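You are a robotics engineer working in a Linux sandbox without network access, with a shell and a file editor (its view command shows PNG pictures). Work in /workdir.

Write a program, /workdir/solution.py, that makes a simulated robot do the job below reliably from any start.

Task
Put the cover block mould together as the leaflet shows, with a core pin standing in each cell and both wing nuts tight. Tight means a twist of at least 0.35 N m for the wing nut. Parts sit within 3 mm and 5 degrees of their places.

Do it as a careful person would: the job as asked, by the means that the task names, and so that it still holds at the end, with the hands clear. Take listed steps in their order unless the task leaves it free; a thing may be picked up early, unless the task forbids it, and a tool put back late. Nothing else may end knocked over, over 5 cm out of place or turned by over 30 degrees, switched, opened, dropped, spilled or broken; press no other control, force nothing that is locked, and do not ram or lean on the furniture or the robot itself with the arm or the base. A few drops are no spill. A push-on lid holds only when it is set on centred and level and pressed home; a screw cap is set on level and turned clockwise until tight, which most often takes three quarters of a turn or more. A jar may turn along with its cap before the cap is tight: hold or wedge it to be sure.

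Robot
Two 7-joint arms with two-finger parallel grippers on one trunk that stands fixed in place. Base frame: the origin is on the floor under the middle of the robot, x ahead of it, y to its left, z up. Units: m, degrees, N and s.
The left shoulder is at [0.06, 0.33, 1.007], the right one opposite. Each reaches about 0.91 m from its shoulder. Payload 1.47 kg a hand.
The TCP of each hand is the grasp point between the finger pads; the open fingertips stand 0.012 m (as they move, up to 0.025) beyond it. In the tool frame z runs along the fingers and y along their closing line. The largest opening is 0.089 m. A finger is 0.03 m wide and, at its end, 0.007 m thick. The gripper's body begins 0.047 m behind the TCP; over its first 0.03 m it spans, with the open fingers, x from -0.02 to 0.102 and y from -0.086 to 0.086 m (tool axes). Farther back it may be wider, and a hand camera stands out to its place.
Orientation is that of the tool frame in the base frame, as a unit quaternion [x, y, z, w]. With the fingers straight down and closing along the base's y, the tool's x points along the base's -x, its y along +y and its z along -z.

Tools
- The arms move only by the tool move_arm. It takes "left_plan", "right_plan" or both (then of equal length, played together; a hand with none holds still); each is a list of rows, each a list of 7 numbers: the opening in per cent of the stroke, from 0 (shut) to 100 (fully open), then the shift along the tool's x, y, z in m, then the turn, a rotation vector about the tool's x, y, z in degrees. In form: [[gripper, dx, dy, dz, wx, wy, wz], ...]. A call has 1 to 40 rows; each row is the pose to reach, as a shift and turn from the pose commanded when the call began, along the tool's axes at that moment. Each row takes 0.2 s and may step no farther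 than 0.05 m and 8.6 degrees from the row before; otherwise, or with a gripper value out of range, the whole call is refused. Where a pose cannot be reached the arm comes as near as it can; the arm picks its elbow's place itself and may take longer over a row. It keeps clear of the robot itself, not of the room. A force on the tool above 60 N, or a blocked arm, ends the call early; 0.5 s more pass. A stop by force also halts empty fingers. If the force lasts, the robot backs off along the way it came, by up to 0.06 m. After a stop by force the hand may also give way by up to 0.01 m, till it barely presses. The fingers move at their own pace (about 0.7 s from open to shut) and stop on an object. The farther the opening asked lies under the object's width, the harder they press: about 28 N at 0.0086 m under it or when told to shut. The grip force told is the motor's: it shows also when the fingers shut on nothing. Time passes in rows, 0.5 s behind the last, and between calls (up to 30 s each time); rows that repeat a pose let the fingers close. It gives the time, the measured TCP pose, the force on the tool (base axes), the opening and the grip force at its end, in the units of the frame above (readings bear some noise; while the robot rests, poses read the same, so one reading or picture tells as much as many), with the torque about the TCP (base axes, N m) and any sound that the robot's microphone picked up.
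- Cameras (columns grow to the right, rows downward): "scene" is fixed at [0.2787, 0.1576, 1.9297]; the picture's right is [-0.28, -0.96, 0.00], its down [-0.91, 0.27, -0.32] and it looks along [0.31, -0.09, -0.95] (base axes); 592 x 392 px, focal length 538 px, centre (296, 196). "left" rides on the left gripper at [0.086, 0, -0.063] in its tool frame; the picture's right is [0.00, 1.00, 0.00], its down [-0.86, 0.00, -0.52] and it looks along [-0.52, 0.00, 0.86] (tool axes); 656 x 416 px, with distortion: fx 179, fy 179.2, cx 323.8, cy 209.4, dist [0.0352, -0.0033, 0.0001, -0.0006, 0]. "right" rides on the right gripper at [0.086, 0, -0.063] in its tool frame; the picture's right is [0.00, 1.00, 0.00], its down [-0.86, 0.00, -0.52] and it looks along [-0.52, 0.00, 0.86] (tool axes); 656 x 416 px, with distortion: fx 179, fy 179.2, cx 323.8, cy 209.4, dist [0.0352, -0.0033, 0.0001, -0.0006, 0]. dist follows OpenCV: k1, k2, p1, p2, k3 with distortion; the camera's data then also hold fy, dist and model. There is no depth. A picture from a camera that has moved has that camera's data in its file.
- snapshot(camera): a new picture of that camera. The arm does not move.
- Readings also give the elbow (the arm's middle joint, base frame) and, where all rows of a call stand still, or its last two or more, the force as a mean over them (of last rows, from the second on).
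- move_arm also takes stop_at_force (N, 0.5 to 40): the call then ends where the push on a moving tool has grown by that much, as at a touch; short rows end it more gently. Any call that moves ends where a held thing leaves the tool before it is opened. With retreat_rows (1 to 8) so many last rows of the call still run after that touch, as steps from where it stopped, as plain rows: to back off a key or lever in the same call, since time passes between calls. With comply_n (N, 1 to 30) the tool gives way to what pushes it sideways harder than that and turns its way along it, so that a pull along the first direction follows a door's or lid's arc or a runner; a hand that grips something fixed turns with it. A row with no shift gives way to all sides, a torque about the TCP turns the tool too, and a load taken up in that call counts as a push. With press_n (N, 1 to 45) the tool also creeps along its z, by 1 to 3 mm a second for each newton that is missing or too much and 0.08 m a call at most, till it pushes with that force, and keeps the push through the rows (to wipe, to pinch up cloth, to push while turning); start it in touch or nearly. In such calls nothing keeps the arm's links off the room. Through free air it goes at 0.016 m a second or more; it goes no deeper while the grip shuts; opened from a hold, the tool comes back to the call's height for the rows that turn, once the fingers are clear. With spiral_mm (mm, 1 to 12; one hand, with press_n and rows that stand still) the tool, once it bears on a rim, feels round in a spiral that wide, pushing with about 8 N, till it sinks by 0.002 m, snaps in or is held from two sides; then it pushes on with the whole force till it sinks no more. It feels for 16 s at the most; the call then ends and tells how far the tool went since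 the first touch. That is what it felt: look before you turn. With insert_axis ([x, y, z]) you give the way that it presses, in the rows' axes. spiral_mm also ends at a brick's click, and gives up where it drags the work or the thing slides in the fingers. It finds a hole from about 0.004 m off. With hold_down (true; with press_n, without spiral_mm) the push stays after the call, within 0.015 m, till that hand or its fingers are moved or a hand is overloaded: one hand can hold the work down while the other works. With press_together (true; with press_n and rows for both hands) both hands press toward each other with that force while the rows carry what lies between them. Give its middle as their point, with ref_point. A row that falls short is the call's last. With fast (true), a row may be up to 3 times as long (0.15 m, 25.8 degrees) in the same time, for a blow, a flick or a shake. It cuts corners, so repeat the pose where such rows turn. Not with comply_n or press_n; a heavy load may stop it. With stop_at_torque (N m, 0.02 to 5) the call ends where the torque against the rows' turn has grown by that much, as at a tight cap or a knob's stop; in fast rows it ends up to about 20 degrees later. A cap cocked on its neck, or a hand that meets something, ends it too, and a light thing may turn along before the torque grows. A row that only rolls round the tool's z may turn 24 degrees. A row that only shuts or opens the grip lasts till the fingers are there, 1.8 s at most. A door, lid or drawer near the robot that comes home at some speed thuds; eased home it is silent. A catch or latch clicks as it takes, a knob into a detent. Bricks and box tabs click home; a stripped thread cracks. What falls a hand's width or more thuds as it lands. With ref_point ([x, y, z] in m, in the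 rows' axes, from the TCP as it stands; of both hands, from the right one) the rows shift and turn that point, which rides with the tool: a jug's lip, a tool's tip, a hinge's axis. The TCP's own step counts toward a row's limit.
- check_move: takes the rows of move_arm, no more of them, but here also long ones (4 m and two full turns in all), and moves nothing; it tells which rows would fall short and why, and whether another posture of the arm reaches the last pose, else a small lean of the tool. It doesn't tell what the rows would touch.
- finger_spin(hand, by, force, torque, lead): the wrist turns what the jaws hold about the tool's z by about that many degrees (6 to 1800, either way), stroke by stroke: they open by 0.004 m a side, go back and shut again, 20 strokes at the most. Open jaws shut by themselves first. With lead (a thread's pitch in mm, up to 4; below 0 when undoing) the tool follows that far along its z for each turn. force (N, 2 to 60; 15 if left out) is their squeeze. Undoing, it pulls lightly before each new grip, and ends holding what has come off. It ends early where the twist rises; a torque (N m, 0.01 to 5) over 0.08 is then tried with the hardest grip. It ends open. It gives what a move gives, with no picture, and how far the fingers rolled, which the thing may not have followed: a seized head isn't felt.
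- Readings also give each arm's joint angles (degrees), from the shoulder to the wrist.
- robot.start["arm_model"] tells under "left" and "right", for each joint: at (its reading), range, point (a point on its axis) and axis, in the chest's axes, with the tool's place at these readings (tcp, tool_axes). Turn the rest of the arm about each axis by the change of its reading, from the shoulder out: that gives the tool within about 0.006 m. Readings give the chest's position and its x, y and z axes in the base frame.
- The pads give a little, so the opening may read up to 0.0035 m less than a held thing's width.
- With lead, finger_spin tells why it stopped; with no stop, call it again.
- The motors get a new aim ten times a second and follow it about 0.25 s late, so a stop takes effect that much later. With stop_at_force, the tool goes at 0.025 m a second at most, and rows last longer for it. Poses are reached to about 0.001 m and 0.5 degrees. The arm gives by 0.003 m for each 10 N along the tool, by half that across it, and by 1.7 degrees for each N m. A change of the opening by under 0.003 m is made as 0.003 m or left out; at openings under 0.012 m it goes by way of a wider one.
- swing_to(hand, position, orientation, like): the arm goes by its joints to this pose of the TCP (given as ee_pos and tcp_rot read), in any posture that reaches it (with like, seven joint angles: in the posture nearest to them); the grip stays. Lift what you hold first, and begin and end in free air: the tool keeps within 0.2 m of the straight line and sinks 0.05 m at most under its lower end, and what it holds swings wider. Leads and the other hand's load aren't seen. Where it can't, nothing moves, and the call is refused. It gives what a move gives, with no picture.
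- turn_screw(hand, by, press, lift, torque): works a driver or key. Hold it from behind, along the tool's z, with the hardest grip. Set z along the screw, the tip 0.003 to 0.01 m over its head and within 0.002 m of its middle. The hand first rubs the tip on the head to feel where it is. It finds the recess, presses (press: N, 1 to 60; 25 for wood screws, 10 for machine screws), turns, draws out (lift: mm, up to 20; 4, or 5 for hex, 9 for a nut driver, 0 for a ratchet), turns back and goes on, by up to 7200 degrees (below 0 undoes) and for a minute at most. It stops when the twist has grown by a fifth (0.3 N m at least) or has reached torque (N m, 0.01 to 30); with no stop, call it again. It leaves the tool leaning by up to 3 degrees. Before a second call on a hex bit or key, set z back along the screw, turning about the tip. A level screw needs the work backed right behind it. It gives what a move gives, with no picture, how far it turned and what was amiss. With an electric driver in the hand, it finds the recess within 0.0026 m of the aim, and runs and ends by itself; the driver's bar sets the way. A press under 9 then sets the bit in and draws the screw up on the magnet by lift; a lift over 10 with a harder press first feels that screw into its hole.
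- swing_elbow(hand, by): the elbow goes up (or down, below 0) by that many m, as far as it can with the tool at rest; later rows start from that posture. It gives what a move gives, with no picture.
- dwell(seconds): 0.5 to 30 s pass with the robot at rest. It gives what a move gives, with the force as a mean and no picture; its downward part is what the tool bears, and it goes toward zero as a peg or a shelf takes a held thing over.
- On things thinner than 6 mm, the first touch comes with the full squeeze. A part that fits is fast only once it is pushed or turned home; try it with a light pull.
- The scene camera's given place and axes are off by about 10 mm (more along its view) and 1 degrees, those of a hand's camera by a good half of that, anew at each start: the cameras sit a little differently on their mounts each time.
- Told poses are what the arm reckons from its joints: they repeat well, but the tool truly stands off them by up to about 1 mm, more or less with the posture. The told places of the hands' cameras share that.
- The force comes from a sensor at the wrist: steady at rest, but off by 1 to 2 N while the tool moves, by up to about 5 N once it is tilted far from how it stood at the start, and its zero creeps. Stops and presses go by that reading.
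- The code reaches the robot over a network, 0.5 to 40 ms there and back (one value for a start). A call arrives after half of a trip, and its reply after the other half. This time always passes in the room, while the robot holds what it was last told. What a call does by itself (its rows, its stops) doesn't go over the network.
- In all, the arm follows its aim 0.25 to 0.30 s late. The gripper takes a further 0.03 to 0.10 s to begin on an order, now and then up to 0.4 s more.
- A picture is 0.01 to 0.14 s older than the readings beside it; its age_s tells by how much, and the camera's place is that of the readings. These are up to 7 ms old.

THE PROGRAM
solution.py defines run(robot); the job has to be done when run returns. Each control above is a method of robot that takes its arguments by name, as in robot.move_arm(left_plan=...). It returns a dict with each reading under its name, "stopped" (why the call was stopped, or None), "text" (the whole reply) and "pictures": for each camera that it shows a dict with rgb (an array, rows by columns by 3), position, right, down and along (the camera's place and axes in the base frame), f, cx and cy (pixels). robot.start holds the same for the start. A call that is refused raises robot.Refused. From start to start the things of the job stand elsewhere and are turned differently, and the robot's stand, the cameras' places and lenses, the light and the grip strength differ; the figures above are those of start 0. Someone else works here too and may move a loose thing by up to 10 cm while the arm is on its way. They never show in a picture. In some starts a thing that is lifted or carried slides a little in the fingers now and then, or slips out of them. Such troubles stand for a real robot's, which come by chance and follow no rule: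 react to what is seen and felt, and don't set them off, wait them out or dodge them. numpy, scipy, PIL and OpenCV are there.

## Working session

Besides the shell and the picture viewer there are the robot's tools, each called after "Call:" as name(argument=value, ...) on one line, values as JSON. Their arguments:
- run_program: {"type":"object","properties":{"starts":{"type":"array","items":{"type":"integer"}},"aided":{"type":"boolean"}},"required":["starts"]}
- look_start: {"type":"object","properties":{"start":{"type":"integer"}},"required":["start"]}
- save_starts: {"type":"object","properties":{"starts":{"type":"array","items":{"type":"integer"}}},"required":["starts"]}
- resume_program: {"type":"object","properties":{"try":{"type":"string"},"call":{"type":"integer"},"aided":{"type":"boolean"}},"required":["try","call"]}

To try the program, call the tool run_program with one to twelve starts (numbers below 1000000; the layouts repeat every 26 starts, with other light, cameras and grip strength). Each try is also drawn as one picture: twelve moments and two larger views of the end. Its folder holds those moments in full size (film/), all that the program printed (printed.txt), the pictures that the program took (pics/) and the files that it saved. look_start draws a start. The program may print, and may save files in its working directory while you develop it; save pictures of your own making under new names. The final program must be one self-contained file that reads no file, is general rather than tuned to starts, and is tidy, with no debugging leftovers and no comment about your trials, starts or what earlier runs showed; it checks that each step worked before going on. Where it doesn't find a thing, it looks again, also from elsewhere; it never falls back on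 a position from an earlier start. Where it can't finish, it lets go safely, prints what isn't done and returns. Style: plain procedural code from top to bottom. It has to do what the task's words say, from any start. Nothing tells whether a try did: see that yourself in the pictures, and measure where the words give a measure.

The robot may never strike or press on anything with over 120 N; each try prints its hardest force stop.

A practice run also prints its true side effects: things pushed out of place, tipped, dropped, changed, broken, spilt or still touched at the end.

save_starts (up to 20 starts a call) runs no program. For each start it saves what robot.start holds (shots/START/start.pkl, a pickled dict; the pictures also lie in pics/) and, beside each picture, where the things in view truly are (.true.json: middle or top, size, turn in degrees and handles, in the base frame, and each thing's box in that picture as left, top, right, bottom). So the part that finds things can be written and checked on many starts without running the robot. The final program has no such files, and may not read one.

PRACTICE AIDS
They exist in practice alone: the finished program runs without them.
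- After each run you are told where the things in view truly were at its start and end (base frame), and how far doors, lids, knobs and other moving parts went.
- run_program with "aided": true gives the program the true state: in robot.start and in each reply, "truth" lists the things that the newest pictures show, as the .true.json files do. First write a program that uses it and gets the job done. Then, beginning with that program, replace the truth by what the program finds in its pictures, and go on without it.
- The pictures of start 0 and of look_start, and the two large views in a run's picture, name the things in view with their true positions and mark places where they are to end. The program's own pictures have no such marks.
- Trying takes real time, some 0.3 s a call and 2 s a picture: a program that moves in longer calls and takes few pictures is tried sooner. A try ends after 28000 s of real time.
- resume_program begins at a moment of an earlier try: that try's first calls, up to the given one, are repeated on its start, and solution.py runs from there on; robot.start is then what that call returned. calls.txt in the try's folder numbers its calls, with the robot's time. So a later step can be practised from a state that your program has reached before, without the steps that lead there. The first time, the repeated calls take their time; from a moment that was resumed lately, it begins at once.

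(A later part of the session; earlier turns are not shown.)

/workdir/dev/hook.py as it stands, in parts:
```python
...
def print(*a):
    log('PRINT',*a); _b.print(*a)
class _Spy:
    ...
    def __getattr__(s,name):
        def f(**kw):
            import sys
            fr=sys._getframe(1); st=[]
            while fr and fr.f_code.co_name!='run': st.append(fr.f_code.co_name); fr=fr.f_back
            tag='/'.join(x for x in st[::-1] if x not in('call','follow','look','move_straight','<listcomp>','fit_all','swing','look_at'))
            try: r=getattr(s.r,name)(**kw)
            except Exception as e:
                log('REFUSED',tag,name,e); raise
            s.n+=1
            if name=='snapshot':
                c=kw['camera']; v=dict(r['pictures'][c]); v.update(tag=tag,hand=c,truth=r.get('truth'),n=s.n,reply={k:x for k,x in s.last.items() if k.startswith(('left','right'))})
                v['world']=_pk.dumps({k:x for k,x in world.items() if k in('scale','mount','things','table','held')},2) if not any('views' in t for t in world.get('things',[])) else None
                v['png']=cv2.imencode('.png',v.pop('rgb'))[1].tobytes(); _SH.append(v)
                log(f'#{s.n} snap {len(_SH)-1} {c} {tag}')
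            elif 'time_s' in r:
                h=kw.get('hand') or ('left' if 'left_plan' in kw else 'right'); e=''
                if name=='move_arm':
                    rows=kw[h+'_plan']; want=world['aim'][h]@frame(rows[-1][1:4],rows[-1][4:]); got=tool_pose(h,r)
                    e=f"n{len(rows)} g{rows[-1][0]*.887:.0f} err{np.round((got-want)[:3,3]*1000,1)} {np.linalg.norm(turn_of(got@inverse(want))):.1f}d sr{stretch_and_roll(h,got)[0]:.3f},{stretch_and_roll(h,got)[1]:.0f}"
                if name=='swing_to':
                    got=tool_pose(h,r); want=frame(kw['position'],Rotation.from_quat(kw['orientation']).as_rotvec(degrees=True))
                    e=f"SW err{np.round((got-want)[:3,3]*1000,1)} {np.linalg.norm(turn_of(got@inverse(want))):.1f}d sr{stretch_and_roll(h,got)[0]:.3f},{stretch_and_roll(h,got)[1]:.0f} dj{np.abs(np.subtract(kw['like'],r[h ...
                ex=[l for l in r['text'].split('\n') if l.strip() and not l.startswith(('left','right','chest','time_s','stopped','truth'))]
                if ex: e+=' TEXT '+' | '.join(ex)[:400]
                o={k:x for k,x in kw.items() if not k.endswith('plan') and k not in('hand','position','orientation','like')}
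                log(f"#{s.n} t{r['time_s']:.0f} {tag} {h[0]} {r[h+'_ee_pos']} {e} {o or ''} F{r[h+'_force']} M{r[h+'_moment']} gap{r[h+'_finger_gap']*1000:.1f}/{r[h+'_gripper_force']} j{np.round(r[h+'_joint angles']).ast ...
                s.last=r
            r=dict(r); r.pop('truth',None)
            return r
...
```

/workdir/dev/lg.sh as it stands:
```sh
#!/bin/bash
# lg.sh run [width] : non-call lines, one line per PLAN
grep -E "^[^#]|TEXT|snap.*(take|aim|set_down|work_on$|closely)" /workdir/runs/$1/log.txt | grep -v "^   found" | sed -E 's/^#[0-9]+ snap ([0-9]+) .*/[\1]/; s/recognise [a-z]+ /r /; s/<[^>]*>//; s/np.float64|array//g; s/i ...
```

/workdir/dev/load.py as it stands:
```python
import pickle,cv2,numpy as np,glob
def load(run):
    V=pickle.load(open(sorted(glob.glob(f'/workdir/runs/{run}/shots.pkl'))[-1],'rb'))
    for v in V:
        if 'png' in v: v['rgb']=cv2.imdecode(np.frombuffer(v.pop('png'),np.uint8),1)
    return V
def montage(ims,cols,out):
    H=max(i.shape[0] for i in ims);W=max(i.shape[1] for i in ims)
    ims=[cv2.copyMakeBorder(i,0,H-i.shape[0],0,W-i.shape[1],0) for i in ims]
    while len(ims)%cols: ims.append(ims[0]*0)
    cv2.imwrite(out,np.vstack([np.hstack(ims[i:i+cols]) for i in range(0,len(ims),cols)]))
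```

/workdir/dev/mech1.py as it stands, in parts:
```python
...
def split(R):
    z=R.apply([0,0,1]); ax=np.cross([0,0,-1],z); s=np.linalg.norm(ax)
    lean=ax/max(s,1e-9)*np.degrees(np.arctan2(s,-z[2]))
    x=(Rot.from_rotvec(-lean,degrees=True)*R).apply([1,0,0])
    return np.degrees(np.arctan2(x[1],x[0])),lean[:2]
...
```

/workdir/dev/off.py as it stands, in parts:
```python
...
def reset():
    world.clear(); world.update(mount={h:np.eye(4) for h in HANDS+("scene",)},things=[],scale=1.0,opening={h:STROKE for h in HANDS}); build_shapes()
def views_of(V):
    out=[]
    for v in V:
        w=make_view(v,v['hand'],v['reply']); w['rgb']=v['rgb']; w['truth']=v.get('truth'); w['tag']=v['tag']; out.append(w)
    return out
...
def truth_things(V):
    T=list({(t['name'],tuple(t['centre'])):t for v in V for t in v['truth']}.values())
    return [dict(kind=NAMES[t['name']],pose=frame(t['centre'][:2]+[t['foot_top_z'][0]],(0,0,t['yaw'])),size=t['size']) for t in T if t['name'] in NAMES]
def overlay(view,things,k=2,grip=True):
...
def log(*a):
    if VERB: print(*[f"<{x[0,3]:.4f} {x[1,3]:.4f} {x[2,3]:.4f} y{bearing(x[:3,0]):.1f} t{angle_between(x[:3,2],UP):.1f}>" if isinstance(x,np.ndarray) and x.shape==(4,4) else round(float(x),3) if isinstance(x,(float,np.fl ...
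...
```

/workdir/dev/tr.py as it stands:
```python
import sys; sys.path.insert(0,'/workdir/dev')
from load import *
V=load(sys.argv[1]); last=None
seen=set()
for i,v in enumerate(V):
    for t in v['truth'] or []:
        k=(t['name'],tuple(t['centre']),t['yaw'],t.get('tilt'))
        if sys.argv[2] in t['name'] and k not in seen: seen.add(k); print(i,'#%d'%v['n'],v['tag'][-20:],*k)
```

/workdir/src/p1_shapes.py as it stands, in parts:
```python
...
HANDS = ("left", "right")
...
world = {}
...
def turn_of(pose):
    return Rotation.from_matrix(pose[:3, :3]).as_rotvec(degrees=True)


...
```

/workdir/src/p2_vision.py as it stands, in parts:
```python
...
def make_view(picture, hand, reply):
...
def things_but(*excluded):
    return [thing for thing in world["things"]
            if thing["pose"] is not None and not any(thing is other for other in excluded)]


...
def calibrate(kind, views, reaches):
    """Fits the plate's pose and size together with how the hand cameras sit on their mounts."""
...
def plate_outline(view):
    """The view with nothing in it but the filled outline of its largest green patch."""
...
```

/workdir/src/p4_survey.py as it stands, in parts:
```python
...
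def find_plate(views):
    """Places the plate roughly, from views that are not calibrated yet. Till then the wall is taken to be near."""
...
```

Call:
run_program(starts=[6,7,8,9,10,11,12,13], aided=true)

```text
start 6: the program ran to its end; ended at 546 s after 311 calls; force stops 0; side effects: none; picture: runs/017_start6/film.png
truly, at the start (base frame, m): mould side middle [0.802, 0.273, 0.761], turned -86.0 degrees; divider plate middle [0.576, -0.015, 0.777], turned -89.0 degrees; end block middle [0.44, 0.164, 0.766], turned 156.0 degrees; mould side middle [0.529, 0.437, 0.761], turned -153.0 degrees; divider plate middle [0.577, -0.066, 0.777], turned -89.0 degrees; end block middle [0.758, -0.004, 0.766], turned -12.0 degrees; core pin middle [0.676, -0.008, 0.785], turned -89.0 degrees; core pin middle [0.677, -0.058, 0.785], turned -89.0 degrees; core pin middle [0.678, -0.109, 0.785], turned -89.0 degrees; wing nut middle [0.709, 0.622, 0.753], turned -8.0 degrees; wing nut middle [0.727, -0.198, 0.753], turned -139.0 degrees
truly, at the end (base frame, m): mould side middle [0.802, 0.273, 0.761], turned -86.0 degrees; divider plate middle [0.576, -0.015, 0.777], turned -89.0 degrees; end block middle [0.44, 0.164, 0.766], turned 156.0 degrees; mould side middle [0.529, 0.437, 0.761], turned -153.0 degrees; divider plate middle [0.577, -0.066, 0.777], turned -89.0 degrees; end block middle [0.758, -0.004, 0.766], turned -12.0 degrees; core pin middle [0.676, -0.008, 0.785], turned -89.0 degrees; core pin middle [0.677, -0.058, 0.785], turned -89.0 degrees; core pin middle [0.678, -0.109, 0.785], turned -89.0 degrees; wing nut middle [0.709, 0.622, 0.753], turned -8.0 degrees; wing nut middle [0.727, -0.198, 0.753], turned -139.0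 degrees
Setback: a side lies where it cannot be gripped
Setback: a side lies where it cannot be gripped
Setback: a side lies where it cannot be gripped
Setback: a side lies where it cannot be gripped
Setback: a side lies where it cannot be gripped
Setback: a side lies where it cannot be gripped
Setback: the sides could not all be fitted
Not fitted: 2 x side, 2 x divider, 2 x block, 2 x nut, 3 x pin

start 7: the program ran to its end; ended at 700 s after 446 calls; force stops 0; side effects: none; picture: runs/017_start7/film.png
truly, at the start (base frame, m): mould side middle [0.739, 0.18, 0.769], turned -42.0 degrees; divider plate middle [0.613, -0.254, 0.785], turned -91.0 degrees; end block middle [0.7, 0.408, 0.773], turned -6.0 degrees; mould side middle [0.496, -0.063, 0.769], turned -111.0 degrees; divider plate middle [0.612, -0.303, 0.785], turned -91.0 degrees; end block middle [0.812, -0.302, 0.773], turned -76.0 degrees; core pin middle [0.713, -0.25, 0.792], turned -91.0 degrees; core pin middle [0.712, -0.299, 0.792], turned -91.0 degrees; core pin middle [0.712, -0.349, 0.792], turned -91.0 degrees; wing nut middle [0.512, 0.201, 0.761], turned -16.0 degrees; wing nut middle [0.547, -0.449, 0.761], turned -35.0 degrees
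truly, at the end (base frame, m): mould side middle [0.639, -0.034, 0.785], turned -90.0 degrees; divider plate middle [0.676, -0.006, 0.794], turned -90.0 degrees; end block middle [0.676, 0.068, 0.79], turned -91.0 degrees; mould side middle [0.711, -0.035, 0.785], turned 89.0 degrees; divider plate middle [0.675, -0.062, 0.794], turned -90.0 degrees; end block middle [0.675, -0.136, 0.79], turned -91.0 degrees; core pin middle [0.675, 0.022, 0.79], turned -2.0 degrees; core pin middle [0.675, -0.034, 0.79], turned -1.0 degrees; core pin middle [0.674, -0.089, 0.79], turned -1.0 degrees; wing nut middle [0.676, 0.068, 0.827], turned 68.0 degrees; wing nut middle [0.674, -0.136, 0.827], turned 107.0 degrees
The mould is put together.

start 8: the program ran to its end; ended at 722 s after 455 calls; force stops 0; side effects: none; picture: runs/017_start8/film.png
truly, at the start (base frame, m): mould side middle [0.652, 0.197, 0.765], turned -7.0 degrees; divider plate middle [0.573, -0.234, 0.782], turned -91.0 degrees; end block middle [0.666, 0.42, 0.77], turned -151.0 degrees; mould side middle [0.692, 0.298, 0.765], turned 9.0 degrees; divider plate middle [0.572, -0.287, 0.782], turned -91.0 degrees; end block middle [0.701, -0.484, 0.77], turned 21.0 degrees; core pin middle [0.673, -0.23, 0.791], turned -91.0 degrees; core pin middle [0.672, -0.282, 0.791], turned -91.0 degrees; core pin middle [0.672, -0.335, 0.791], turned -91.0 degrees; wing nut middle [0.441, 0.361, 0.757], turned 60.0 degrees; wing nut middle [0.756, -0.231, 0.757], turned -111.0 degrees
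truly, at the end (base frame, m): mould side middle [0.598, -0.016, 0.782], turned -91.0 degrees; divider plate middle [0.637, 0.013, 0.793], turned -91.0 degrees; end block middle [0.639, 0.092, 0.787], turned -91.0 degrees; mould side middle [0.675, -0.017, 0.782], turned 89.0 degrees; divider plate middle [0.636, -0.047, 0.793], turned -91.0 degrees; end block middle [0.636, -0.126, 0.787], turned 89.0 degrees; core pin middle [0.637, 0.042, 0.788], turned 1.0 degrees; core pin middle [0.637, -0.017, 0.788], turned -2.0 degrees; core pin middle [0.636, -0.076, 0.788], turned -2.0 degrees; wing nut middle [0.638, 0.092, 0.827], turned 112.0 degrees; wing nut middle [0.635, -0.126, 0.827], turned -25.0 degrees
Setback: a nut is no longer where it was
The mould is put together.

start 9: the program ran to its end; ended at 758 s after 475 calls; force stops 0; side effects: none; picture: runs/017_start9/film.png
truly, at the start (base frame, m): mould side middle [0.524, 0.16, 0.769], turned 4.0 degrees; divider plate middle [0.549, -0.24, 0.784], turned -92.0 degrees; end block middle [0.603, 0.43, 0.773], turned 81.0 degrees; mould side middle [0.668, 0.246, 0.769], turned 11.0 degrees; divider plate middle [0.547, -0.288, 0.784], turned -92.0 degrees; end block middle [0.654, -0.454, 0.773], turned -179.0 degrees; core pin middle [0.649, -0.24, 0.792], turned -92.0 degrees; core pin middle [0.647, -0.288, 0.792], turned -92.0 degrees; core pin middle [0.645, -0.337, 0.792], turned -92.0 degrees; wing nut middle [0.76, 0.134, 0.761], turned -165.0 degrees; wing nut middle [0.719, -0.325, 0.761], turned -16.0 degrees
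truly, at the end (base frame, m): mould side middle [0.583, -0.02, 0.784], turned -93.0 degrees; divider plate middle [0.62, 0.006, 0.794], turned -92.0 degrees; end block middle [0.623, 0.079, 0.789], turned 88.0 degrees; mould side middle [0.654, -0.023, 0.784], turned 88.0 degrees; divider plate middle [0.618, -0.049, 0.794], turned -92.0 degrees; end block middle [0.615, -0.122, 0.789], turned -93.0 degrees; core pin middle [0.621, 0.033, 0.79], turned -3.0 degrees; core pin middle [0.619, -0.022, 0.79], turned -64.0 degrees; core pin middle [0.616, -0.076, 0.79], turned -2.0 degrees; wing nut middle [0.623, 0.078, 0.825], turned 84.0 degrees; wing nut middle [0.614, -0.122, 0.825], turned -49.0 degrees
The mould is put together.

start 10: the program ran to its end; ended at 771 s after 478 calls; force stops 0; side effects: none; picture: runs/017_start10/film.png
truly, at the start (base frame, m): mould side middle [0.434, 0.147, 0.752], turned -172.0 degrees; divider plate middle [0.629, -0.169, 0.769], turned -86.0 degrees; end block middle [0.553, 0.463, 0.757], turned -68.0 degrees; mould side middle [0.609, 0.339, 0.752], turned 170.0 degrees; divider plate middle [0.632, -0.222, 0.769], turned -86.0 degrees; end block middle [0.492, -0.008, 0.757], turned 41.0 degrees; core pin middle [0.728, -0.155, 0.778], turned -86.0 degrees; core pin middle [0.732, -0.209, 0.778], turned -86.0 degrees; core pin middle [0.735, -0.262, 0.778], turned -86.0 degrees; wing nut middle [0.785, 0.408, 0.744], turned -129.0 degrees; wing nut middle [0.804, -0.031, 0.744], turned 123.0 degrees
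truly, at the end (base frame, m): mould side middle [0.635, 0.051, 0.769], turned -86.0 degrees; divider plate middle [0.672, 0.083, 0.78], turned -86.0 degrees; end block middle [0.666, 0.164, 0.774], turned -86.0 degrees; mould side middle [0.712, 0.056, 0.769], turned 94.0 degrees; divider plate middle [0.676, 0.023, 0.78], turned -86.0 degrees; end block middle [0.682, -0.057, 0.774], turned 94.0 degrees; core pin middle [0.667, 0.117, 0.775], turned 6.0 degrees; core pin middle [0.674, 0.053, 0.775], turned 5.0 degrees; core pin middle [0.679, -0.003, 0.775], turned 2.0 degrees; wing nut middle [0.666, 0.163, 0.814], turned -44.0 degrees; wing nut middle [0.681, -0.057, 0.814], turned 172.0 degrees
Setback: a block is no longer where it was
The mould is put together.

start 11: the program ran to its end; ended at 889 s after 541 calls; force stops 0; side effects: none; picture: runs/017_start11/film.png
truly, at the start (base frame, m): mould side middle [0.539, 0.277, 0.751], turned 9.0 degrees; divider plate middle [0.605, -0.127, 0.767], turned -86.0 degrees; end block middle [0.446, 0.488, 0.756], turned 110.0 degrees; mould side middle [0.714, 0.437, 0.751], turned 111.0 degrees; divider plate middle [0.609, -0.176, 0.767], turned -86.0 degrees; end block middle [0.599, -0.245, 0.756], turned -58.0 degrees; core pin middle [0.705, -0.115, 0.775], turned -86.0 degrees; core pin middle [0.708, -0.165, 0.775], turned -86.0 degrees; core pin middle [0.712, -0.214, 0.775], turned -86.0 degrees; wing nut middle [0.423, 0.335, 0.744], turned 106.0 degrees; wing nut middle [0.511, -0.066, 0.744], turned 105.0 degrees
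truly, at the end (base frame, m): mould side middle [0.614, 0.094, 0.767], turned -86.0 degrees; divider plate middle [0.648, 0.124, 0.777], turned -86.0 degrees; end block middle [0.642, 0.198, 0.772], turned -86.0 degrees; mould side middle [0.685, 0.099, 0.767], turned 94.0 degrees; divider plate middle [0.651, 0.07, 0.777], turned 95.0 degrees; end block middle [0.657, -0.005, 0.772], turned -87.0 degrees; core pin middle [0.645, 0.151, 0.773], turned -115.0 degrees; core pin middle [0.649, 0.097, 0.773], turned 10.0 degrees; core pin middle [0.653, 0.042, 0.773], turned 4.0 degrees; wing nut middle [0.642, 0.198, 0.808], turned 168.0 degrees; wing nut middle [0.656, -0.004, 0.808], turned -147.0 degrees
Setback: a side slipped out of the fingers
Setback: a block did not go in
The mould is put together.

start 12: the program ran to its end; ended at 835 s after 521 calls; force stops 0; side effects: none; picture: runs/017_start12/film.png
truly, at the start (base frame, m): mould side middle [0.745, 0.122, 0.767], turned -15.0 degrees; divider plate middle [0.612, -0.276, 0.783], turned -96.0 degrees; end block middle [0.665, 0.331, 0.772], turned 90.0 degrees; mould side middle [0.725, 0.211, 0.767], turned -12.0 degrees; divider plate middle [0.607, -0.325, 0.783], turned -96.0 degrees; end block middle [0.518, -0.377, 0.772], turned 104.0 degrees; core pin middle [0.712, -0.283, 0.791], turned -96.0 degrees; core pin middle [0.707, -0.332, 0.791], turned -96.0 degrees; core pin middle [0.702, -0.38, 0.791], turned -96.0 degrees; wing nut middle [0.778, 0.36, 0.76], turned -21.0 degrees; wing nut middle [0.807, -0.153, 0.76], turned 71.0 degrees
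truly, at the end (base frame, m): mould side middle [0.731, -0.067, 0.783], turned 84.0 degrees; divider plate middle [0.7, -0.036, 0.793], turned -96.0 degrees; end block middle [0.708, 0.037, 0.788], turned 83.0 degrees; mould side middle [0.661, -0.059, 0.783], turned -96.0 degrees; divider plate middle [0.694, -0.09, 0.793], turned -96.0 degrees; end block middle [0.686, -0.164, 0.788], turned 83.0 degrees; core pin middle [0.702, -0.009, 0.789], turned -6.0 degrees; core pin middle [0.696, -0.064, 0.789], turned -6.0 degrees; core pin middle [0.691, -0.118, 0.789], turned -6.0 degrees; wing nut middle [0.707, 0.037, 0.825], turned -25.0 degrees; wing nut middle [0.685, -0.164, 0.825], turned -164.0 degrees
The mould is put together.

start 13: the program ran to its end; ended at 776 s after 348 calls; force stops 0; side effects: none; picture: runs/017_start13/film.png
truly, at the start (base frame, m): mould side middle [0.779, 0.189, 0.758], turned 104.0 degrees; divider plate middle [0.653, -0.184, 0.775], turned -82.0 degrees; end block middle [0.618, 0.42, 0.763], turned -91.0 degrees; mould side middle [0.444, 0.146, 0.758], turned -130.0 degrees; divider plate middle [0.66, -0.235, 0.775], turned -82.0 degrees; end block middle [0.496, -0.278, 0.763], turned -64.0 degrees; core pin middle [0.751, -0.164, 0.783], turned -82.0 degrees; core pin middle [0.759, -0.215, 0.783], turned -82.0 degrees; core pin middle [0.766, -0.266, 0.783], turned -82.0 degrees; wing nut middle [0.73, 0.403, 0.751], turned -81.0 degrees; wing nut middle [0.714, -0.361, 0.751], turned 30.0 degrees
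truly, at the end (base frame, m): mould side middle [0.719, 0.047, 0.775], turned 98.0 degrees; divider plate middle [0.653, -0.184, 0.775], turned -82.0 degrees; end block middle [0.618, 0.42, 0.763], turned -91.0 degrees; mould side middle [0.524, 0.018, 0.758], turned 90.0 degrees; divider plate middle [0.66, -0.235, 0.775], turned -82.0 degrees; end block middle [0.496, -0.278, 0.763], turned -64.0 degrees; core pin middle [0.751, -0.164, 0.783], turned -82.0 degrees; core pin middle [0.759, -0.215, 0.783], turned -82.0 degrees; core pin middle [0.766, -0.266, 0.783], turned -82.0 degrees; wing nut middle [0.73, 0.403, 0.751], turned -81.0 degrees; wing nut middle [0.714, -0.361, 0.751], turned 30.0 degrees
Setback: a side did not go in
Setback: a side did not go in
Setback: a side did not go in
Setback: a side did not go in
Setback: a side did not go in
Setback: the sides could not all be fitted
Not fitted: 1 x side, 2 x divider, 2 x block, 2 x nut, 3 x pin
```

```bash
cd /workdir; ./dev/lg.sh 017_start13 900 | head -8; ./dev/lg.sh 017_start11 1200 | grep -A2 "PLAN block"; for r in 016_start0 016_start2 016_start3 016_start4 017_start7 017_start8 017_start9 017_start10 017_start11 017_start12; do echo $r; python3 dev/tr.py $r pin | tail -n +4 | grep -v "aim"; done
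```

```text
calibrated .64 1.04 
PLAN side (0, 36, 0, 180) ('left', 64, (.043), ([-15., -4., 0]), ([.719, .047, .754])) None [23] r .73 1.0 [24] r .69 1.0 ih [3.7 .1 -2] [. 3.8 0] plate .52 [.1 .5 0] [. . -.08] short 2.4 [25] r .97 .98 sits [.2 .6 6.2] [-.7 .9 -0] SITS False 
PLAN side (0, -36, 0, 0) ('left', 24, (.043), ([., ., -0]), ([.644, .036, .754])) None [26] r .61 .98 [27] r .68 .94 ih [3.4 .3 -5.6] [.1 2.3 -.2] plate .51 [-.1 -.9 0] [. . .05] short 4.5 short again 4.5 #98 the left tool went since the first touch: [-.0023, -.0009 short after spiral 4.6 [28] r .97 .98 ih [1.1 -.1 -3.2] [-. 2.3 -0] plate .53 [-.3 -.6 0] [. . -.03] short 7.0 short again 7.0 #106 the left tool went since the first touch: [-.0009, -.001, short after spiral 6.2 [29] r 1.0 .94 ih [1.3 .4 -.9] [.1 2.5 -0] plate .38 [-.7 -.4 0] [. . .05] short 7.2 short again 7.1 #114 the left tool went since the first touch: [-.0015, .0004, short after spiral 7.1 [30] r .97 .96 ih [-2.5 -.2 .8] [-.1 .2 -.1] plate .30 [-.2 -.3 0] [. . .14] short 6.6 short again 6.6 #122 the left tool went since the first touch: [-.0019, -.0006 short after spiral 6.6 
 PRINT Setback: a side did not go in [31] r 1.0 .96 ih [1.2 -.2 -.6] [-.1 1.5 .1] 
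PLAN side (0, -36, 0, 0) ('left', 27, (.043), ([-., -., 0]), ([.644, .036, .754])) None [32] r .64 1.0 [33] r .98 .98 ih [4.2 .1 -6.2] [. 1.3 -.2] plate .48 [-.1 -.6 0] [. . -.05] short 6.0 short again 6.0 #151 the left tool went since the first touch: [-.0016, -.0014 short after spiral 5.9 [34] r 1.0 .99 ih [-.4 .1 -1.9] [. .8 -.3] plate .58 [-.3 -.8 0] [. . -.07] short 7.3 short again 7.3 #159 the left tool went since the first touch: [-.0016, -.0001 short after spiral 7.2 [35] r .97 .99 ih [-2.4 .4 .4] [.2 .6 .2] plate .54 [-.3 -.8 0] [. . -.04] short 7.0 short again 6.8 #167 the left tool went since the first touch: [-.0012, .0016, short after spiral 6.4 [36] r .97 1.0 ih [.4 -.1 -.2] [-.1 -2.1 -.1] plate .54 [-.3 -.8 0] [. . -.03] short 7.0 short again 6.9 #175 the left tool went since the first touch: [-.0007, .0002, short after spiral 6.7 
 PRINT Setback: a side did not go in [37] r 1.0 .92 ih [1.4 .1 -.9] [. 1.2 .3] 
PLAN side (0, -36, 0, 0) ('left', 27, (.043), ([-., -., 0]), ([.644, .036, .754])) None [38] r .61 1.0 [39] r .85 .97 ih [1.6 .1 -5.5] [. 1.7 -.1] plate .52 [-.2 -.7 0] [. . -.1] short 5.5 short again 5.4 #203 the left tool went since the first touch: [-.0004, -.002, short after spiral 4.7 [40] r .97 1.0 ih [-1.2 -.1 -2.1] [-. 1. -.1] plate .48 [-.1 -.6 0] [. . -.02] short 7.1 short again 6.8 #211 the left tool went since the first touch: [-.0007, .0005, short after spiral 6.4 [41] r .98 1.0 ih [-.1 .4 .3] [.1 -.9 0] plate .51 [-.1 -.9 0] [. . .04] short 7.0 short again 6.9 #219 the left tool went since the first touch: [-.0023, .001, short after spiral 6.9 [42] r .98 1.0 ih [.9 .1 -.2] [. -.1 -.2] plate .46 [-.2 -.5 0] [. . -.05] short 7.0 short again 6.9 #227 the left tool went since the first touch: [-.0023, .001, short after spiral 7.0 
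 PRINT Setback: a side did not go in [43] r .98 .91 ih [.6 .2 -.1] [.1 .8 .3] 
PLAN block (-103.0, 0, 0, 0) ('left', 22, (.063), ([-., -., 0]), ([.642, .198, .747])) None [39] r .94 1.0 [40] r .10 .8 plate .86 [-.2 .1 0] [. . -.02] short 23.2 short again 23.1 #185 the left tool went since the first touch: [.0006, .0003, short after spiral 22.4 [41] r .11 .8 plate .84 [-.1 .1 0] [. . -.06] short 22.6 short again 22.4 #193 the left tool went since the first touch: [.0, .0001, -. short after spiral 21.9 [42] r .05 .8 plate .84 [. . 0] [. . -.03] short 21.9 short again 21.8 #201 the left tool went since the first touch: [-.0013, -.0001 short after spiral 21.6 [43] r .09 .8 plate .82 [-. .1 0] [. . -.04] short 21.6 short again 21.5 #209 the left tool went since the first touch: [-.0014, -.0004 short after spiral 21.0 
 PRINT Setback: a block did not go in [44] r .01 .83 
PLAN block (-103.0, 0, 0, 0) ('left', 27, (.063), ([-., -., 0]), ([.642, .198, .747])) None [45] r 1.0 1.0 [46] r 1.0 1.0 ih [.2 -.1 .5] [-.1 . 0] plate .92 [.1 .3 0] [. . -.02] short -.1 [47] r 1.0 1.0 sits [-.3 .4 -.2] [.2 .1 .2] SITS True 
PLAN block (103.0, 0, 0, 0) ('right', 45, (.063), ([-., -., 0]), ([.656, -.004, .747])) None [48] r 1.0 1.0 [49] r .92 .95 ih [-.3 . 4.5] [-. -.2 -.1] plate .89 [.4 -. 0] [. . .02] short -.1 [50] r .96 .99 sits [.2 .7 -0] [.3 .2 -.3] SITS True 
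PLAN nut (-103.0, 0, 49.6, 0) ('left', 17, (.07), ([-., -., 0]), ([.642, .198, .796])) None [51] r .93 1.0 [52] r .77 .98 ih [-.8 -. .5] [-.1 -1.2 .1] plate .81 [-.1 -.4 0] [. . -.04] nut short -3.9 twists [.29 .25 .25 .25 .2 .29 .36 .4 .41 .48 .45 .42 .48 .66 .72] strokes 13 [53] r .61 .42 sits [.1 .1 -0] [.6 .7 .1] SITS True 
PLAN nut (103.0, 0, 49.6, 0) ('right', 22, (.07), ([-., -., 0]), ([.656, -.004, .796])) None [54] r .87 1.0 [55] r .61 .98 ih [-.3 .2 .4] [-.1 1. .1] plate .76 [. .7 0] [. . .04] nut short -.7 [56] r .75 .97 ih [.2 .1 .1] [-.1 .8 .1] plate .83 [-.2 .4 0] [. . .04] nut short -2.2 [57] r .53 1.0 ih [.2 .1 -1.6] [-.1 1.1 0] plate .85 [-.3 .6 0] [. . -.01] nut short -1.9 twists [.24 .3 .24 .25 .21 .31 .35 .38 .4 .47 .43 .5 .61 .69] strokes 13 [58] r .62 .40 sits [-.1 .2 -.1] [1.9 .1 .7] SITS True 
016_start0
51 #390 work_on core pin (0.636, 0.119, 0.777) -71.0 0
54 #408 work_on core pin (0.64, 0.068, 0.777) -70.0 0
57 #426 work_on core pin (0.643, 0.016, 0.777) -11.0 0
016_start2
53 #445 work_on core pin (0.647, 0.055, 0.788) 48.0 0
56 #463 work_on core pin (0.649, -0.001, 0.788) -74.0 8
59 #481 work_on core pin (0.65, -0.049, 0.788) 16.0 0
016_start3
50 #402 work_on/set_down core pin (0.535, -0.027, 0.824) -106.0 1
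51 #414 work_on/take core pin (0.537, -0.026, 0.784) -106.0 0
53 #427 work_on core pin (0.659, 0.1, 0.788) -168.0 0
56 #449 work_on core pin (0.657, 0.046, 0.788) -48.0 4
59 #467 work_on core pin (0.656, -0.004, 0.788) -16.0 0
016_start4
55 #444 work_on core pin (0.644, 0.188, 0.781) -112.0 0
58 #467 work_on core pin (0.653, 0.13, 0.781) 7.0 0
61 #487 work_on core pin (0.661, 0.071, 0.781) 8.0 0
017_start7
51 #405 mble/attempt/work_on core pin (0.675, 0.022, 0.79) -2.0 0
54 #424 mble/attempt/work_on core pin (0.675, -0.034, 0.79) -1.0 0
57 #443 mble/attempt/work_on core pin (0.674, -0.089, 0.79) -1.0 0
017_start8
55 #414 mble/attempt/work_on core pin (0.638, 0.042, 0.788) 1.0 0
56 #418 attempt/work_on/take core pin (0.637, 0.042, 0.788) 1.0 0
58 #433 mble/attempt/work_on core pin (0.637, -0.017, 0.788) -2.0 0
61 #452 mble/attempt/work_on core pin (0.636, -0.076, 0.788) -2.0 0
017_start9
53 #436 mble/attempt/work_on core pin (0.621, 0.033, 0.79) -3.0 0
56 #454 mble/attempt/work_on core pin (0.619, -0.022, 0.79) -64.0 0
59 #472 mble/attempt/work_on core pin (0.616, -0.076, 0.79) -2.0 0
017_start10
57 #436 mble/attempt/work_on core pin (0.667, 0.117, 0.775) 6.0 8
60 #456 mble/attempt/work_on core pin (0.674, 0.053, 0.775) 5.0 0
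63 #475 mble/attempt/work_on core pin (0.679, -0.003, 0.775) 2.0 8
017_start11
61 #496 mble/attempt/work_on core pin (0.645, 0.151, 0.773) -115.0 0
64 #519 mble/attempt/work_on core pin (0.649, 0.097, 0.773) 10.0 0
67 #537 mble/attempt/work_on core pin (0.653, 0.042, 0.773) 4.0 0
017_start12
57 #482 mble/attempt/work_on core pin (0.702, -0.009, 0.789) -6.0 0
60 #500 mble/attempt/work_on core pin (0.696, -0.063, 0.789) -6.0 0
61 #504 attempt/work_on/take core pin (0.696, -0.064, 0.789) -6.0 0
63 #518 mble/attempt/work_on core pin (0.691, -0.118, 0.789) -6.0 0
```

```bash
cd /workdir && sed -i "s/'fit_all','swing','look_at'))/'fit_all','swing','look_at','attempt','assemble'))/" dev/hook.py; sed 's/attempt\///g; s/assemble\///g; s/work_on\///' runs/017_start10/log.txt | awk '/PLAN pin/{c++} c==1||c==2' | grep -v "travel" | cut -c1-200; python3 dev/tr.py 017_start10 pin | tail -n +4; python3 dev/tr.py 017_start13 side | head -12; cat dev/ov.py dev/zoom.py
```

```text
PLAN pin (-56.0, 0, -12.0, 0) ('right', 111, np.float64(0.039), array([  1., -22.,   0.]), array([0.671, 0.112, 0.735])) None
#419 t681 take/set_opening r [0.6825, -0.058, 0.8909] n1 g39 err[ 0.4  0.1 -0.4] 0.2d sr0.618,-64  F[0.0, 0.0, 0.3] M[-0.01, 0.01, 0.0] gap39.2/0.1 j[37, 51, -25, 58, 20, 75, 56]
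#421 snap 55 right take
   recognise pin 0.853 0.943 <0.7285 -0.1557 0.7370 y122.2 t0.0>
#422 t684 take r [0.7222, -0.1558, 0.8729] n3 g39 err[-0.4  0.1  0.8] 0.3d sr0.525,-15  F[1.1, 0.0, 1.0] M[0.0, 0.18, -0.02] gap39.2/0.0 j[16, 33, 0, 95, -10, 30, 21]
#423 t688 take/lower r [0.7226, -0.1558, 0.8226] n15 g39 err[-0.   0.1  0.5] 0.2d sr0.522,-15 {'stop_at_force': 8} F[1.2, -0.2, 1.0] M[0.04, 0.19, 0.0] gap39.2/0.1 j[16, 38, -1, 96, -11, 24, 22]
#424 t689 take/set_opening r [0.7227, -0.1559, 0.8227] n1 g0 err[0.1 0.  0.6] 0.3d sr0.522,-15  F[1.1, -0.1, 1.4] M[-0.01, 0.19, -0.02] gap19.3/28.3 j[16, 38, -1, 96, -11, 24, 22]
#425 t691 take/rise r [0.7222, -0.1559, 0.8828] n7 g0 err[-0.4  0.   0.7] 0.2d sr0.527,-15  F[0.9, 0.1, 0.6] M[-0.01, 0.16, -0.03] gap19.3/28.2 j[16, 32, 0, 94, -10, 31, 21]
#430 t700 insert/aim r [0.6712, 0.1065, 0.8485] n8 g0 err[-0.  -0.2 -0. ] 0.3d sr0.633,64  F[0.0, 0.6, 0.0] M[-0.1, -0.03, 0.0] gap19.3/27.6 j[29, 61, 3, 48, 19, 62, -71]
#431 snap 56 right insert/aim
   recognise pin 0.95 0.596 <0.6708 0.1126 0.7625 y-146.5 t0.1>
   in hand change [ 0.4 -0.1  0.5] [-0.   0.2 -0. ]
   plate 0.92 [-0.7  0.3  0. ] [ 0.    0.   -0.06]
#432 t701 insert/aim r [0.6703, 0.1064, 0.8399] n3 g0 err[-0.4 -0.4  0. ] 0.3d sr0.632,64  F[0.1, 0.9, 0.2] M[-0.17, 0.0, 0.01] gap19.3/27.9 j[29, 61, 3, 49, 19, 61, -72]
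#433 t703 insert/lower r [0.6709, 0.1067, 0.8206] n8 g0 err[ 0.2 -0.1  2.6] 0.3d sr0.631,65 {'stop_at_force': 10} F[-0.6, -0.8, 3.6] M[-0.21, 0.07, 0.01] gap19.3/28.0 j[29, 63, 4, 49, 19, 59, -72]
   short -0.4
#434 t704 insert/release/set_opening r [0.6709, 0.1066, 0.8204] n1 g31 err[ 0.2 -0.2  2.4] 0.3d sr0.631,65  F[0.3, 0.7, 0.4] M[-0.12, 0.02, 0.02] gap30.8/0.1 j[29, 63, 4, 49, 19, 59, -72]
#435 t706 insert/rise r [0.6705, 0.1066, 0.8782] n7 g31 err[-0.2 -0.2  0.2] 0.3d sr0.636,63  F[0.1, 0.7, 0.3] M[-0.11, 0.0, 0.0] gap30.8/0.0 j[28, 60, 4, 45, 18, 66, -70]
#436 snap 57 right work_on
   recognise pin 0.027 0.861 <0.6689 0.1124 0.7349 y-146.2 t1.0>
SITS False
PLAN pin (0, 0, -12.0, 0) ('right', 85, np.float64(0.039), array([ 0., -7.,  0.]), array([0.675, 0.052, 0.735])) None
#437 t709 take/set_opening r [0.6705, 0.1066, 0.878] n1 g39 err[-0.2 -0.2  0. ] 0.3d sr0.636,63  F[0.0, 0.6, 0.5] M[-0.11, -0.02, 0.0] gap40.0/0.1 j[28, 60, 4, 45, 18, 66, -70]
#441 snap 58 right take
   recognise pin 0.881 0.828 <0.7318 -0.2092 0.7371 y123.3 t0.0>
#442 t716 take r [0.73, -0.2087, 0.8733] n3 g39 err[0.2 0.7 0. ] 0.4d sr0.582,-7  F[0.1, 0.0, 0.6] M[0.01, 0.03, -0.01] gap40.0/0.0 j[10, 41, 0, 76, -1, 56, 7]
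#443 t719 take/lower r [0.7303, -0.2097, 0.8229] n15 g39 err[ 0.5 -0.3 -0.4] 0.4d sr0.575,-7 {'stop_at_force': 8} F[0.3, 0.1, 0.7] M[-0.02, 0.05, -0.01] gap40.0/0.1 j[10, 45, 0, 78, -1, 50, 7]
#444 t720 take/set_opening r [0.7304, -0.2097, 0.8231] n1 g0 err[ 0.6 -0.3 -0.2] 0.4d sr0.576,-7  F[0.2, 0.2, 0.8] M[0.01, 0.06, -0.01] gap19.3/27.9 j[10, 45, 0, 78, -1, 50, 8]
#445 t722 take/rise r [0.7301, -0.2096, 0.8833] n6 g0 err[ 0.3 -0.2  0. ] 0.4d sr0.584,-7  F[0.5, 0.1, 0.2] M[-0.01, 0.09, -0.01] gap19.3/27.8 j[10, 41, 0, 75, -1, 57, 8]
#450 t730 insert/aim r [0.6752, 0.051, 0.8494] n8 g0 err[0.2 0.  0.6] 0.2d sr0.639,64  F[-0.2, 0.4, -0.1] M[-0.07, -0.03, -0.01] gap19.3/27.6 j[29, 61, 2, 43, 6, 72, -66]
#451 snap 59 right insert/aim
   recognise pin 0.918 0.5 <0.6749 0.0536 0.7628 y-146.1 t1.2>
   in hand change [ 0.9 -0.1  0.8] [-0.   1.1 -0. ]
   plate 0.853 [-0.4 -0.2  0. ] [ 0.    0.   -0.05]
#452 t731 insert/aim r [0.6743, 0.0515, 0.8411] n3 g0 err[-0.3  0.1  0.6] 0.2d sr0.638,63  F[-0.1, 0.4, -0.1] M[-0.07, -0.02, -0.01] gap19.3/28.0 j[30, 62, 1, 44, 5, 72, -65]
#453 t734 insert/lower r [0.6744, 0.0514, 0.821] n8 g0 err[-0.2 -0.   2.4] 0.4d sr0.636,64 {'stop_at_force': 10} F[-0.1, 0.3, 2.9] M[-0.04, -0.02, -0.01] gap19.3/28.1 j[30, 62, 1, 46, 5, 69, -66]
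   short -0.6
#454 t735 insert/release/set_opening r [0.6746, 0.0514, 0.8194] n1 g31 err[-0.  -0.   0.8] 0.3d sr0.638,64  F[-0.1, 0.3, 0.0] M[-0.05, -0.01, -0.01] gap30.8/0.1 j[29, 64, 1, 44, 5, 70, -65]
#455 t737 insert/rise r [0.6732, 0.0508, 0.8787] n7 g31 err[0.3 0.4 0.1] 0.3d sr0.644,63  F[-0.1, 0.2, 0.3] M[-0.03, -0.03, -0.01] gap30.8/0.1 j[29, 62, 2, 36, 5, 79, -64]
#456 snap 60 right work_on
   recognise pin 1.0 0.768 <0.6744 0.0525 0.7353 y-146.2 t0.5>
   sits [ 0.4 -0.3  0.3] [0.1 0.4 0. ]
SITS True
56 #431 t/work_on/insert/aim core pin (0.67, 0.113, 0.803) 5.0 1
57 #436 mble/attempt/work_on core pin (0.667, 0.117, 0.775) 6.0 8
59 #451 t/work_on/insert/aim core pin (0.674, 0.054, 0.804) 5.0 0
60 #456 mble/attempt/work_on core pin (0.674, 0.053, 0.775) 5.0 0
62 #470 t/work_on/insert/aim core pin (0.678, -0.007, 0.803) 3.0 0
63 #475 mble/attempt/work_on core pin (0.679, -0.003, 0.775) 2.0 8
0 #5 empt/assemble/survey mould side (0.779, 0.189, 0.758) 104.0 0
0 #5 empt/assemble/survey mould side (0.444, 0.146, 0.758) -130.0 0
24 #77 t/work_on/insert/aim mould side (0.719, 0.044, 0.802) 98.0 0
25 #82 mble/attempt/work_on mould side (0.719, 0.047, 0.775) 98.0 0
27 #94 t/work_on/insert/aim mould side (0.645, 0.036, 0.804) -82.0 0
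28 #102 t/work_on/insert/aim mould side (0.645, 0.038, 0.797) -82.0 2
29 #110 t/work_on/insert/aim mould side (0.645, 0.039, 0.796) -81.0 2
30 #118 t/work_on/insert/aim mould side (0.645, 0.039, 0.795) -82.0 1
31 #130 mpt/recover/set_down mould side (0.523, 0.018, 0.792) 90.0 1
32 #137 attempt/work_on/take mould side (0.524, 0.017, 0.758) 90.0 0
33 #147 t/work_on/insert/aim mould side (0.645, 0.035, 0.803) -82.0 0
34 #155 t/work_on/insert/aim mould side (0.644, 0.039, 0.797) -82.0 0
# ov.py out cols k crop(x0,y0,x1,y1|-) run:idx[:0 no overlay] ...
exec(open('/workdir/dev/off.py').read())
out,cols,k,crop=sys.argv[1:5]; k=float(k); ims=[]; C={}
for a in sys.argv[5:]:
    run,i,*no=a.split(':'); i=int(i)
    if run not in C: C[run]=load(run)
    V=C[run]; restore(V,i); w=views_of([V[i]])[0]
    im=overlay(w,[] if no else things_but(),k,False)
    if crop!='-':
        x0,y0,x1,y1=[int(int(c)*k) for c in crop.split(',')]; im=im[y0:y1,x0:x1].copy()
    cv2.putText(im,a,(3,14),0,.5,(0,255,255)); ims.append(im)
montage(ims,int(cols),out)
# zoom.py out cols kind half k run:idx ...  (crop round nearest thing of kind; overlay that thing only)
exec(open('/workdir/dev/off.py').read())
out,cols,kind,half,k=sys.argv[1:6]; k=float(k); half=int(half); ims=[]; C={}
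for a in sys.argv[6:]:
    run,i,*no=a.split(':'); i=int(i)
    if run not in C: C[run]=load(run)
    V=C[run]; restore(V,i); w=views_of([V[i]])[0]
    t=min([t for t in things_but() if t['kind']==kind],key=lambda t:np.linalg.norm((t['pose']-tool_pose(w['hand']))[:3,3]))
    im=overlay(w,[] if no else [t],k,False); c=(w['size']-1-pixels_of(w,middle_of(t)))*k
    im=cv2.getRectSubPix(im,(int(2*half*k),int(1.6*half*k)),tuple(map(float,c)))
    im=np.uint8(255*(im/255.)**.7)
    cv2.putText(im,a,(3,14),0,.5,(0,255,255)); ims.append(im)
montage(ims,int(cols),out)
```

```bash
cd /workdir && python3 dev/ov.py tmp/a.png 2 1 - 017_start13:24 017_start13:25 017_start13:27 017_start13:30 017_start11:40 017_start11:43
```

```text
(no output)
```

View /workdir/tmp/a.png

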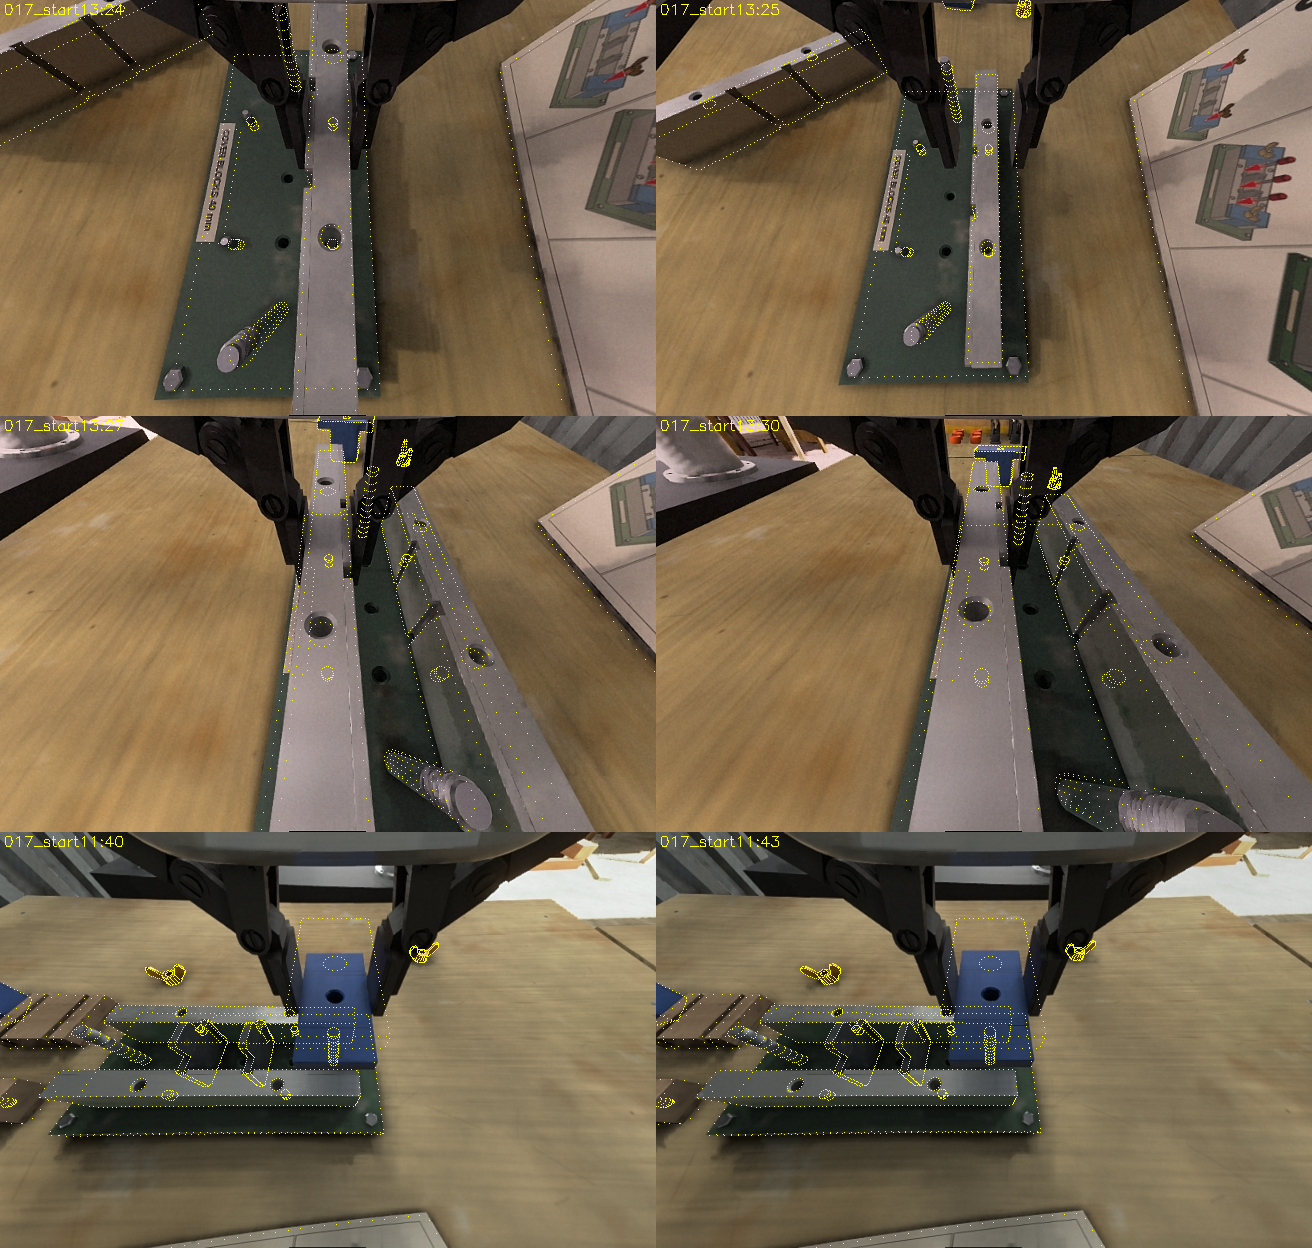

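```bash
cd /workdir && grep -h calibrated runs/01[5-7]*/log.txt; cat > tmp/t21.py <<'E'
exec(open('/workdir/dev/off.py').read())
def prep(r):
    n=int(r.split('start')[1]); s=pickle.load(open(f'shots/{n}/start.pkl','rb'))
    V=load(r); W=views_of(V); reset(); world['plate']=dict(kind='plate',pose=None); world['things']=[world['plate']]; world['reply']=s
    first=[make_view(p,k,s) for k,p in s['pictures'].items()]+[w for w in W if w['hand']=='scene'][:1]
    find_plate(first)
    P=[w for w in W if w['tag'].endswith('survey') and w['hand']!='scene']; B=[w for w in W if w['tag'].endswith('survey/look_over_bench')]
    T=truth_things(V[:1]); z=[t for t in T if t['kind']=='side'][0]
    return W,P,B,z['pose'][2,3],z['size'][0]/.25
if __name__=='__main__':
  for r in sys.argv[1:]:
    W,P,B,z,s=prep(r); print(r,len(P),len(B),z,s)
    def show(n,sup): log(n,sup,world['scale'],world['plate']['pose'],round((world['bench'][2,3]-z)*1000,1),*[(world['mount'][h][:3,3]*1000).round(1) for h in HANDS],*[turn_of(world['mount'][h]).round(1) for h in HANDS])
    show('rough',0)
    O=[plate_outline(view) for view in P]
    show('slab',calibrate("slab", O, (40, 30, 20, 12, 8, 5, 3)))
    montage([cv2.resize(overlay(dict(w,rgb=np.uint8(w['rgb']*.8+o['contrast']*.5)),things_but(),1,False),None,fx=.66,fy=.66,interpolation=cv2.INTER_AREA) for w,o in zip(P,O)],3,'tmp/a.png')
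    show('plate',calibrate("plate", P, (3, 3, 2, 1.5)))
    show('all',calibrate("plate", P+B, (2, 1.5)))
E
python3 tmp/t21.py 016_start5 017_start13
```

```text
calibrated 0.75 0.926 <0.6397 0.0677 0.7526 y-86.0 t0.0>
calibrated 0.822 0.972 <0.6338 0.0271 0.7538 y-86.3 t0.0>
calibrated 0.745 0.925 <0.6398 0.0678 0.7523 y-86.0 t0.0>
calibrated 0.813 0.934 <0.6492 0.0033 0.7648 y-88.6 t0.0>
calibrated 0.749 0.931 <0.6571 0.0484 0.7628 y-91.7 t0.0>
calibrated 0.832 1.062 <0.6524 0.1303 0.7537 y-81.9 t0.0>
calibrated 0.718 0.947 <0.6448 0.0706 0.7562 y-84.3 t0.0>
calibrated 0.804 1.075 <0.6749 0.0524 0.7478 y-86.2 t0.0>
calibrated 0.794 0.984 <0.6491 0.0966 0.7472 y-85.9 t0.0>
calibrated 0.731 0.982 <0.6951 -0.0633 0.7644 y-96.2 t0.0>
calibrated 0.641 1.04 <0.6816 0.0416 0.7540 y-81.9 t0.0>
calibrated 0.807 1.013 <0.6326 0.2061 0.7568 y-88.8 t0.0>
calibrated 0.687 0.991 <0.6753 -0.0340 0.7644 y-90.4 t0.0>
calibrated 0.736 1.06 <0.6366 -0.0164 0.7599 y-90.9 t0.0>
calibrated 0.81 0.974 <0.6184 -0.0220 0.7643 y-92.4 t0.0>
016_start5 12 10 0.74 0.944
rough 0 1.0 <0.6500 0.0720 0.7550 y-83.0 t0.0> -1.0 [0. 0. 0.] [0. 0. 0.] [0. 0. 0.] [0. 0. 0.]
slab 0.617 0.956 <0.6451 0.0708 0.7551 y-84.5 t0.0> -0.2 [-5.2 -2.8 -8.1] [ 2.3 -5.8 -1.6] [ 0.2 -0.2  0.5] [0.6 0.2 0. ]
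plate 0.672 0.937 <0.6447 0.0707 0.7568 y-84.9 t0.0> 1.8 [-9.2 -5.6 -6.7] [ 2.2 -4.9 -0.7] [-0.3  0.5  0.9] [ 0.7 -0.   0.5]
all 0.718 0.947 <0.6448 0.0706 0.7562 y-84.3 t0.0> 1.0 [-9.8 -3.7 -8.4] [ 1.9 -6.  -2.6] [0.  0.7 0.4] [0.4 0.2 0.1]
017_start13 12 10 0.738 1.036
rough 0 1.0 <0.7060 0.0400 0.7350 y-83.0 t0.0> -19.0 [0. 0. 0.] [0. 0. 0.] [0. 0. 0.] [0. 0. 0.]
slab 0.309 1.012 <0.6838 0.0419 0.7509 y-82.2 t0.0> -3.3 [-2.5 -9.1 -4.7] [-7.  -3.4  1.6] [ 0.  -0.2 -0.2] [-0.  -0.5  0.1]
plate 0.611 1.035 <0.6817 0.0417 0.7539 y-82.1 t0.0> -0.7 [-4.9 -3.5 -9.6] [-6.4 -1.9 -3.4] [ 0.8  0.8 -0. ] [ 0.1 -0.6  0.1]
all 0.641 1.04 <0.6816 0.0416 0.7540 y-81.9 t0.0> -0.7 [-2.8 -3.2 -9.7] [-6.9 -1.3 -4.5] [ 0.9  0.3 -0.1] [ 0.2 -0.4 -0.1]
```

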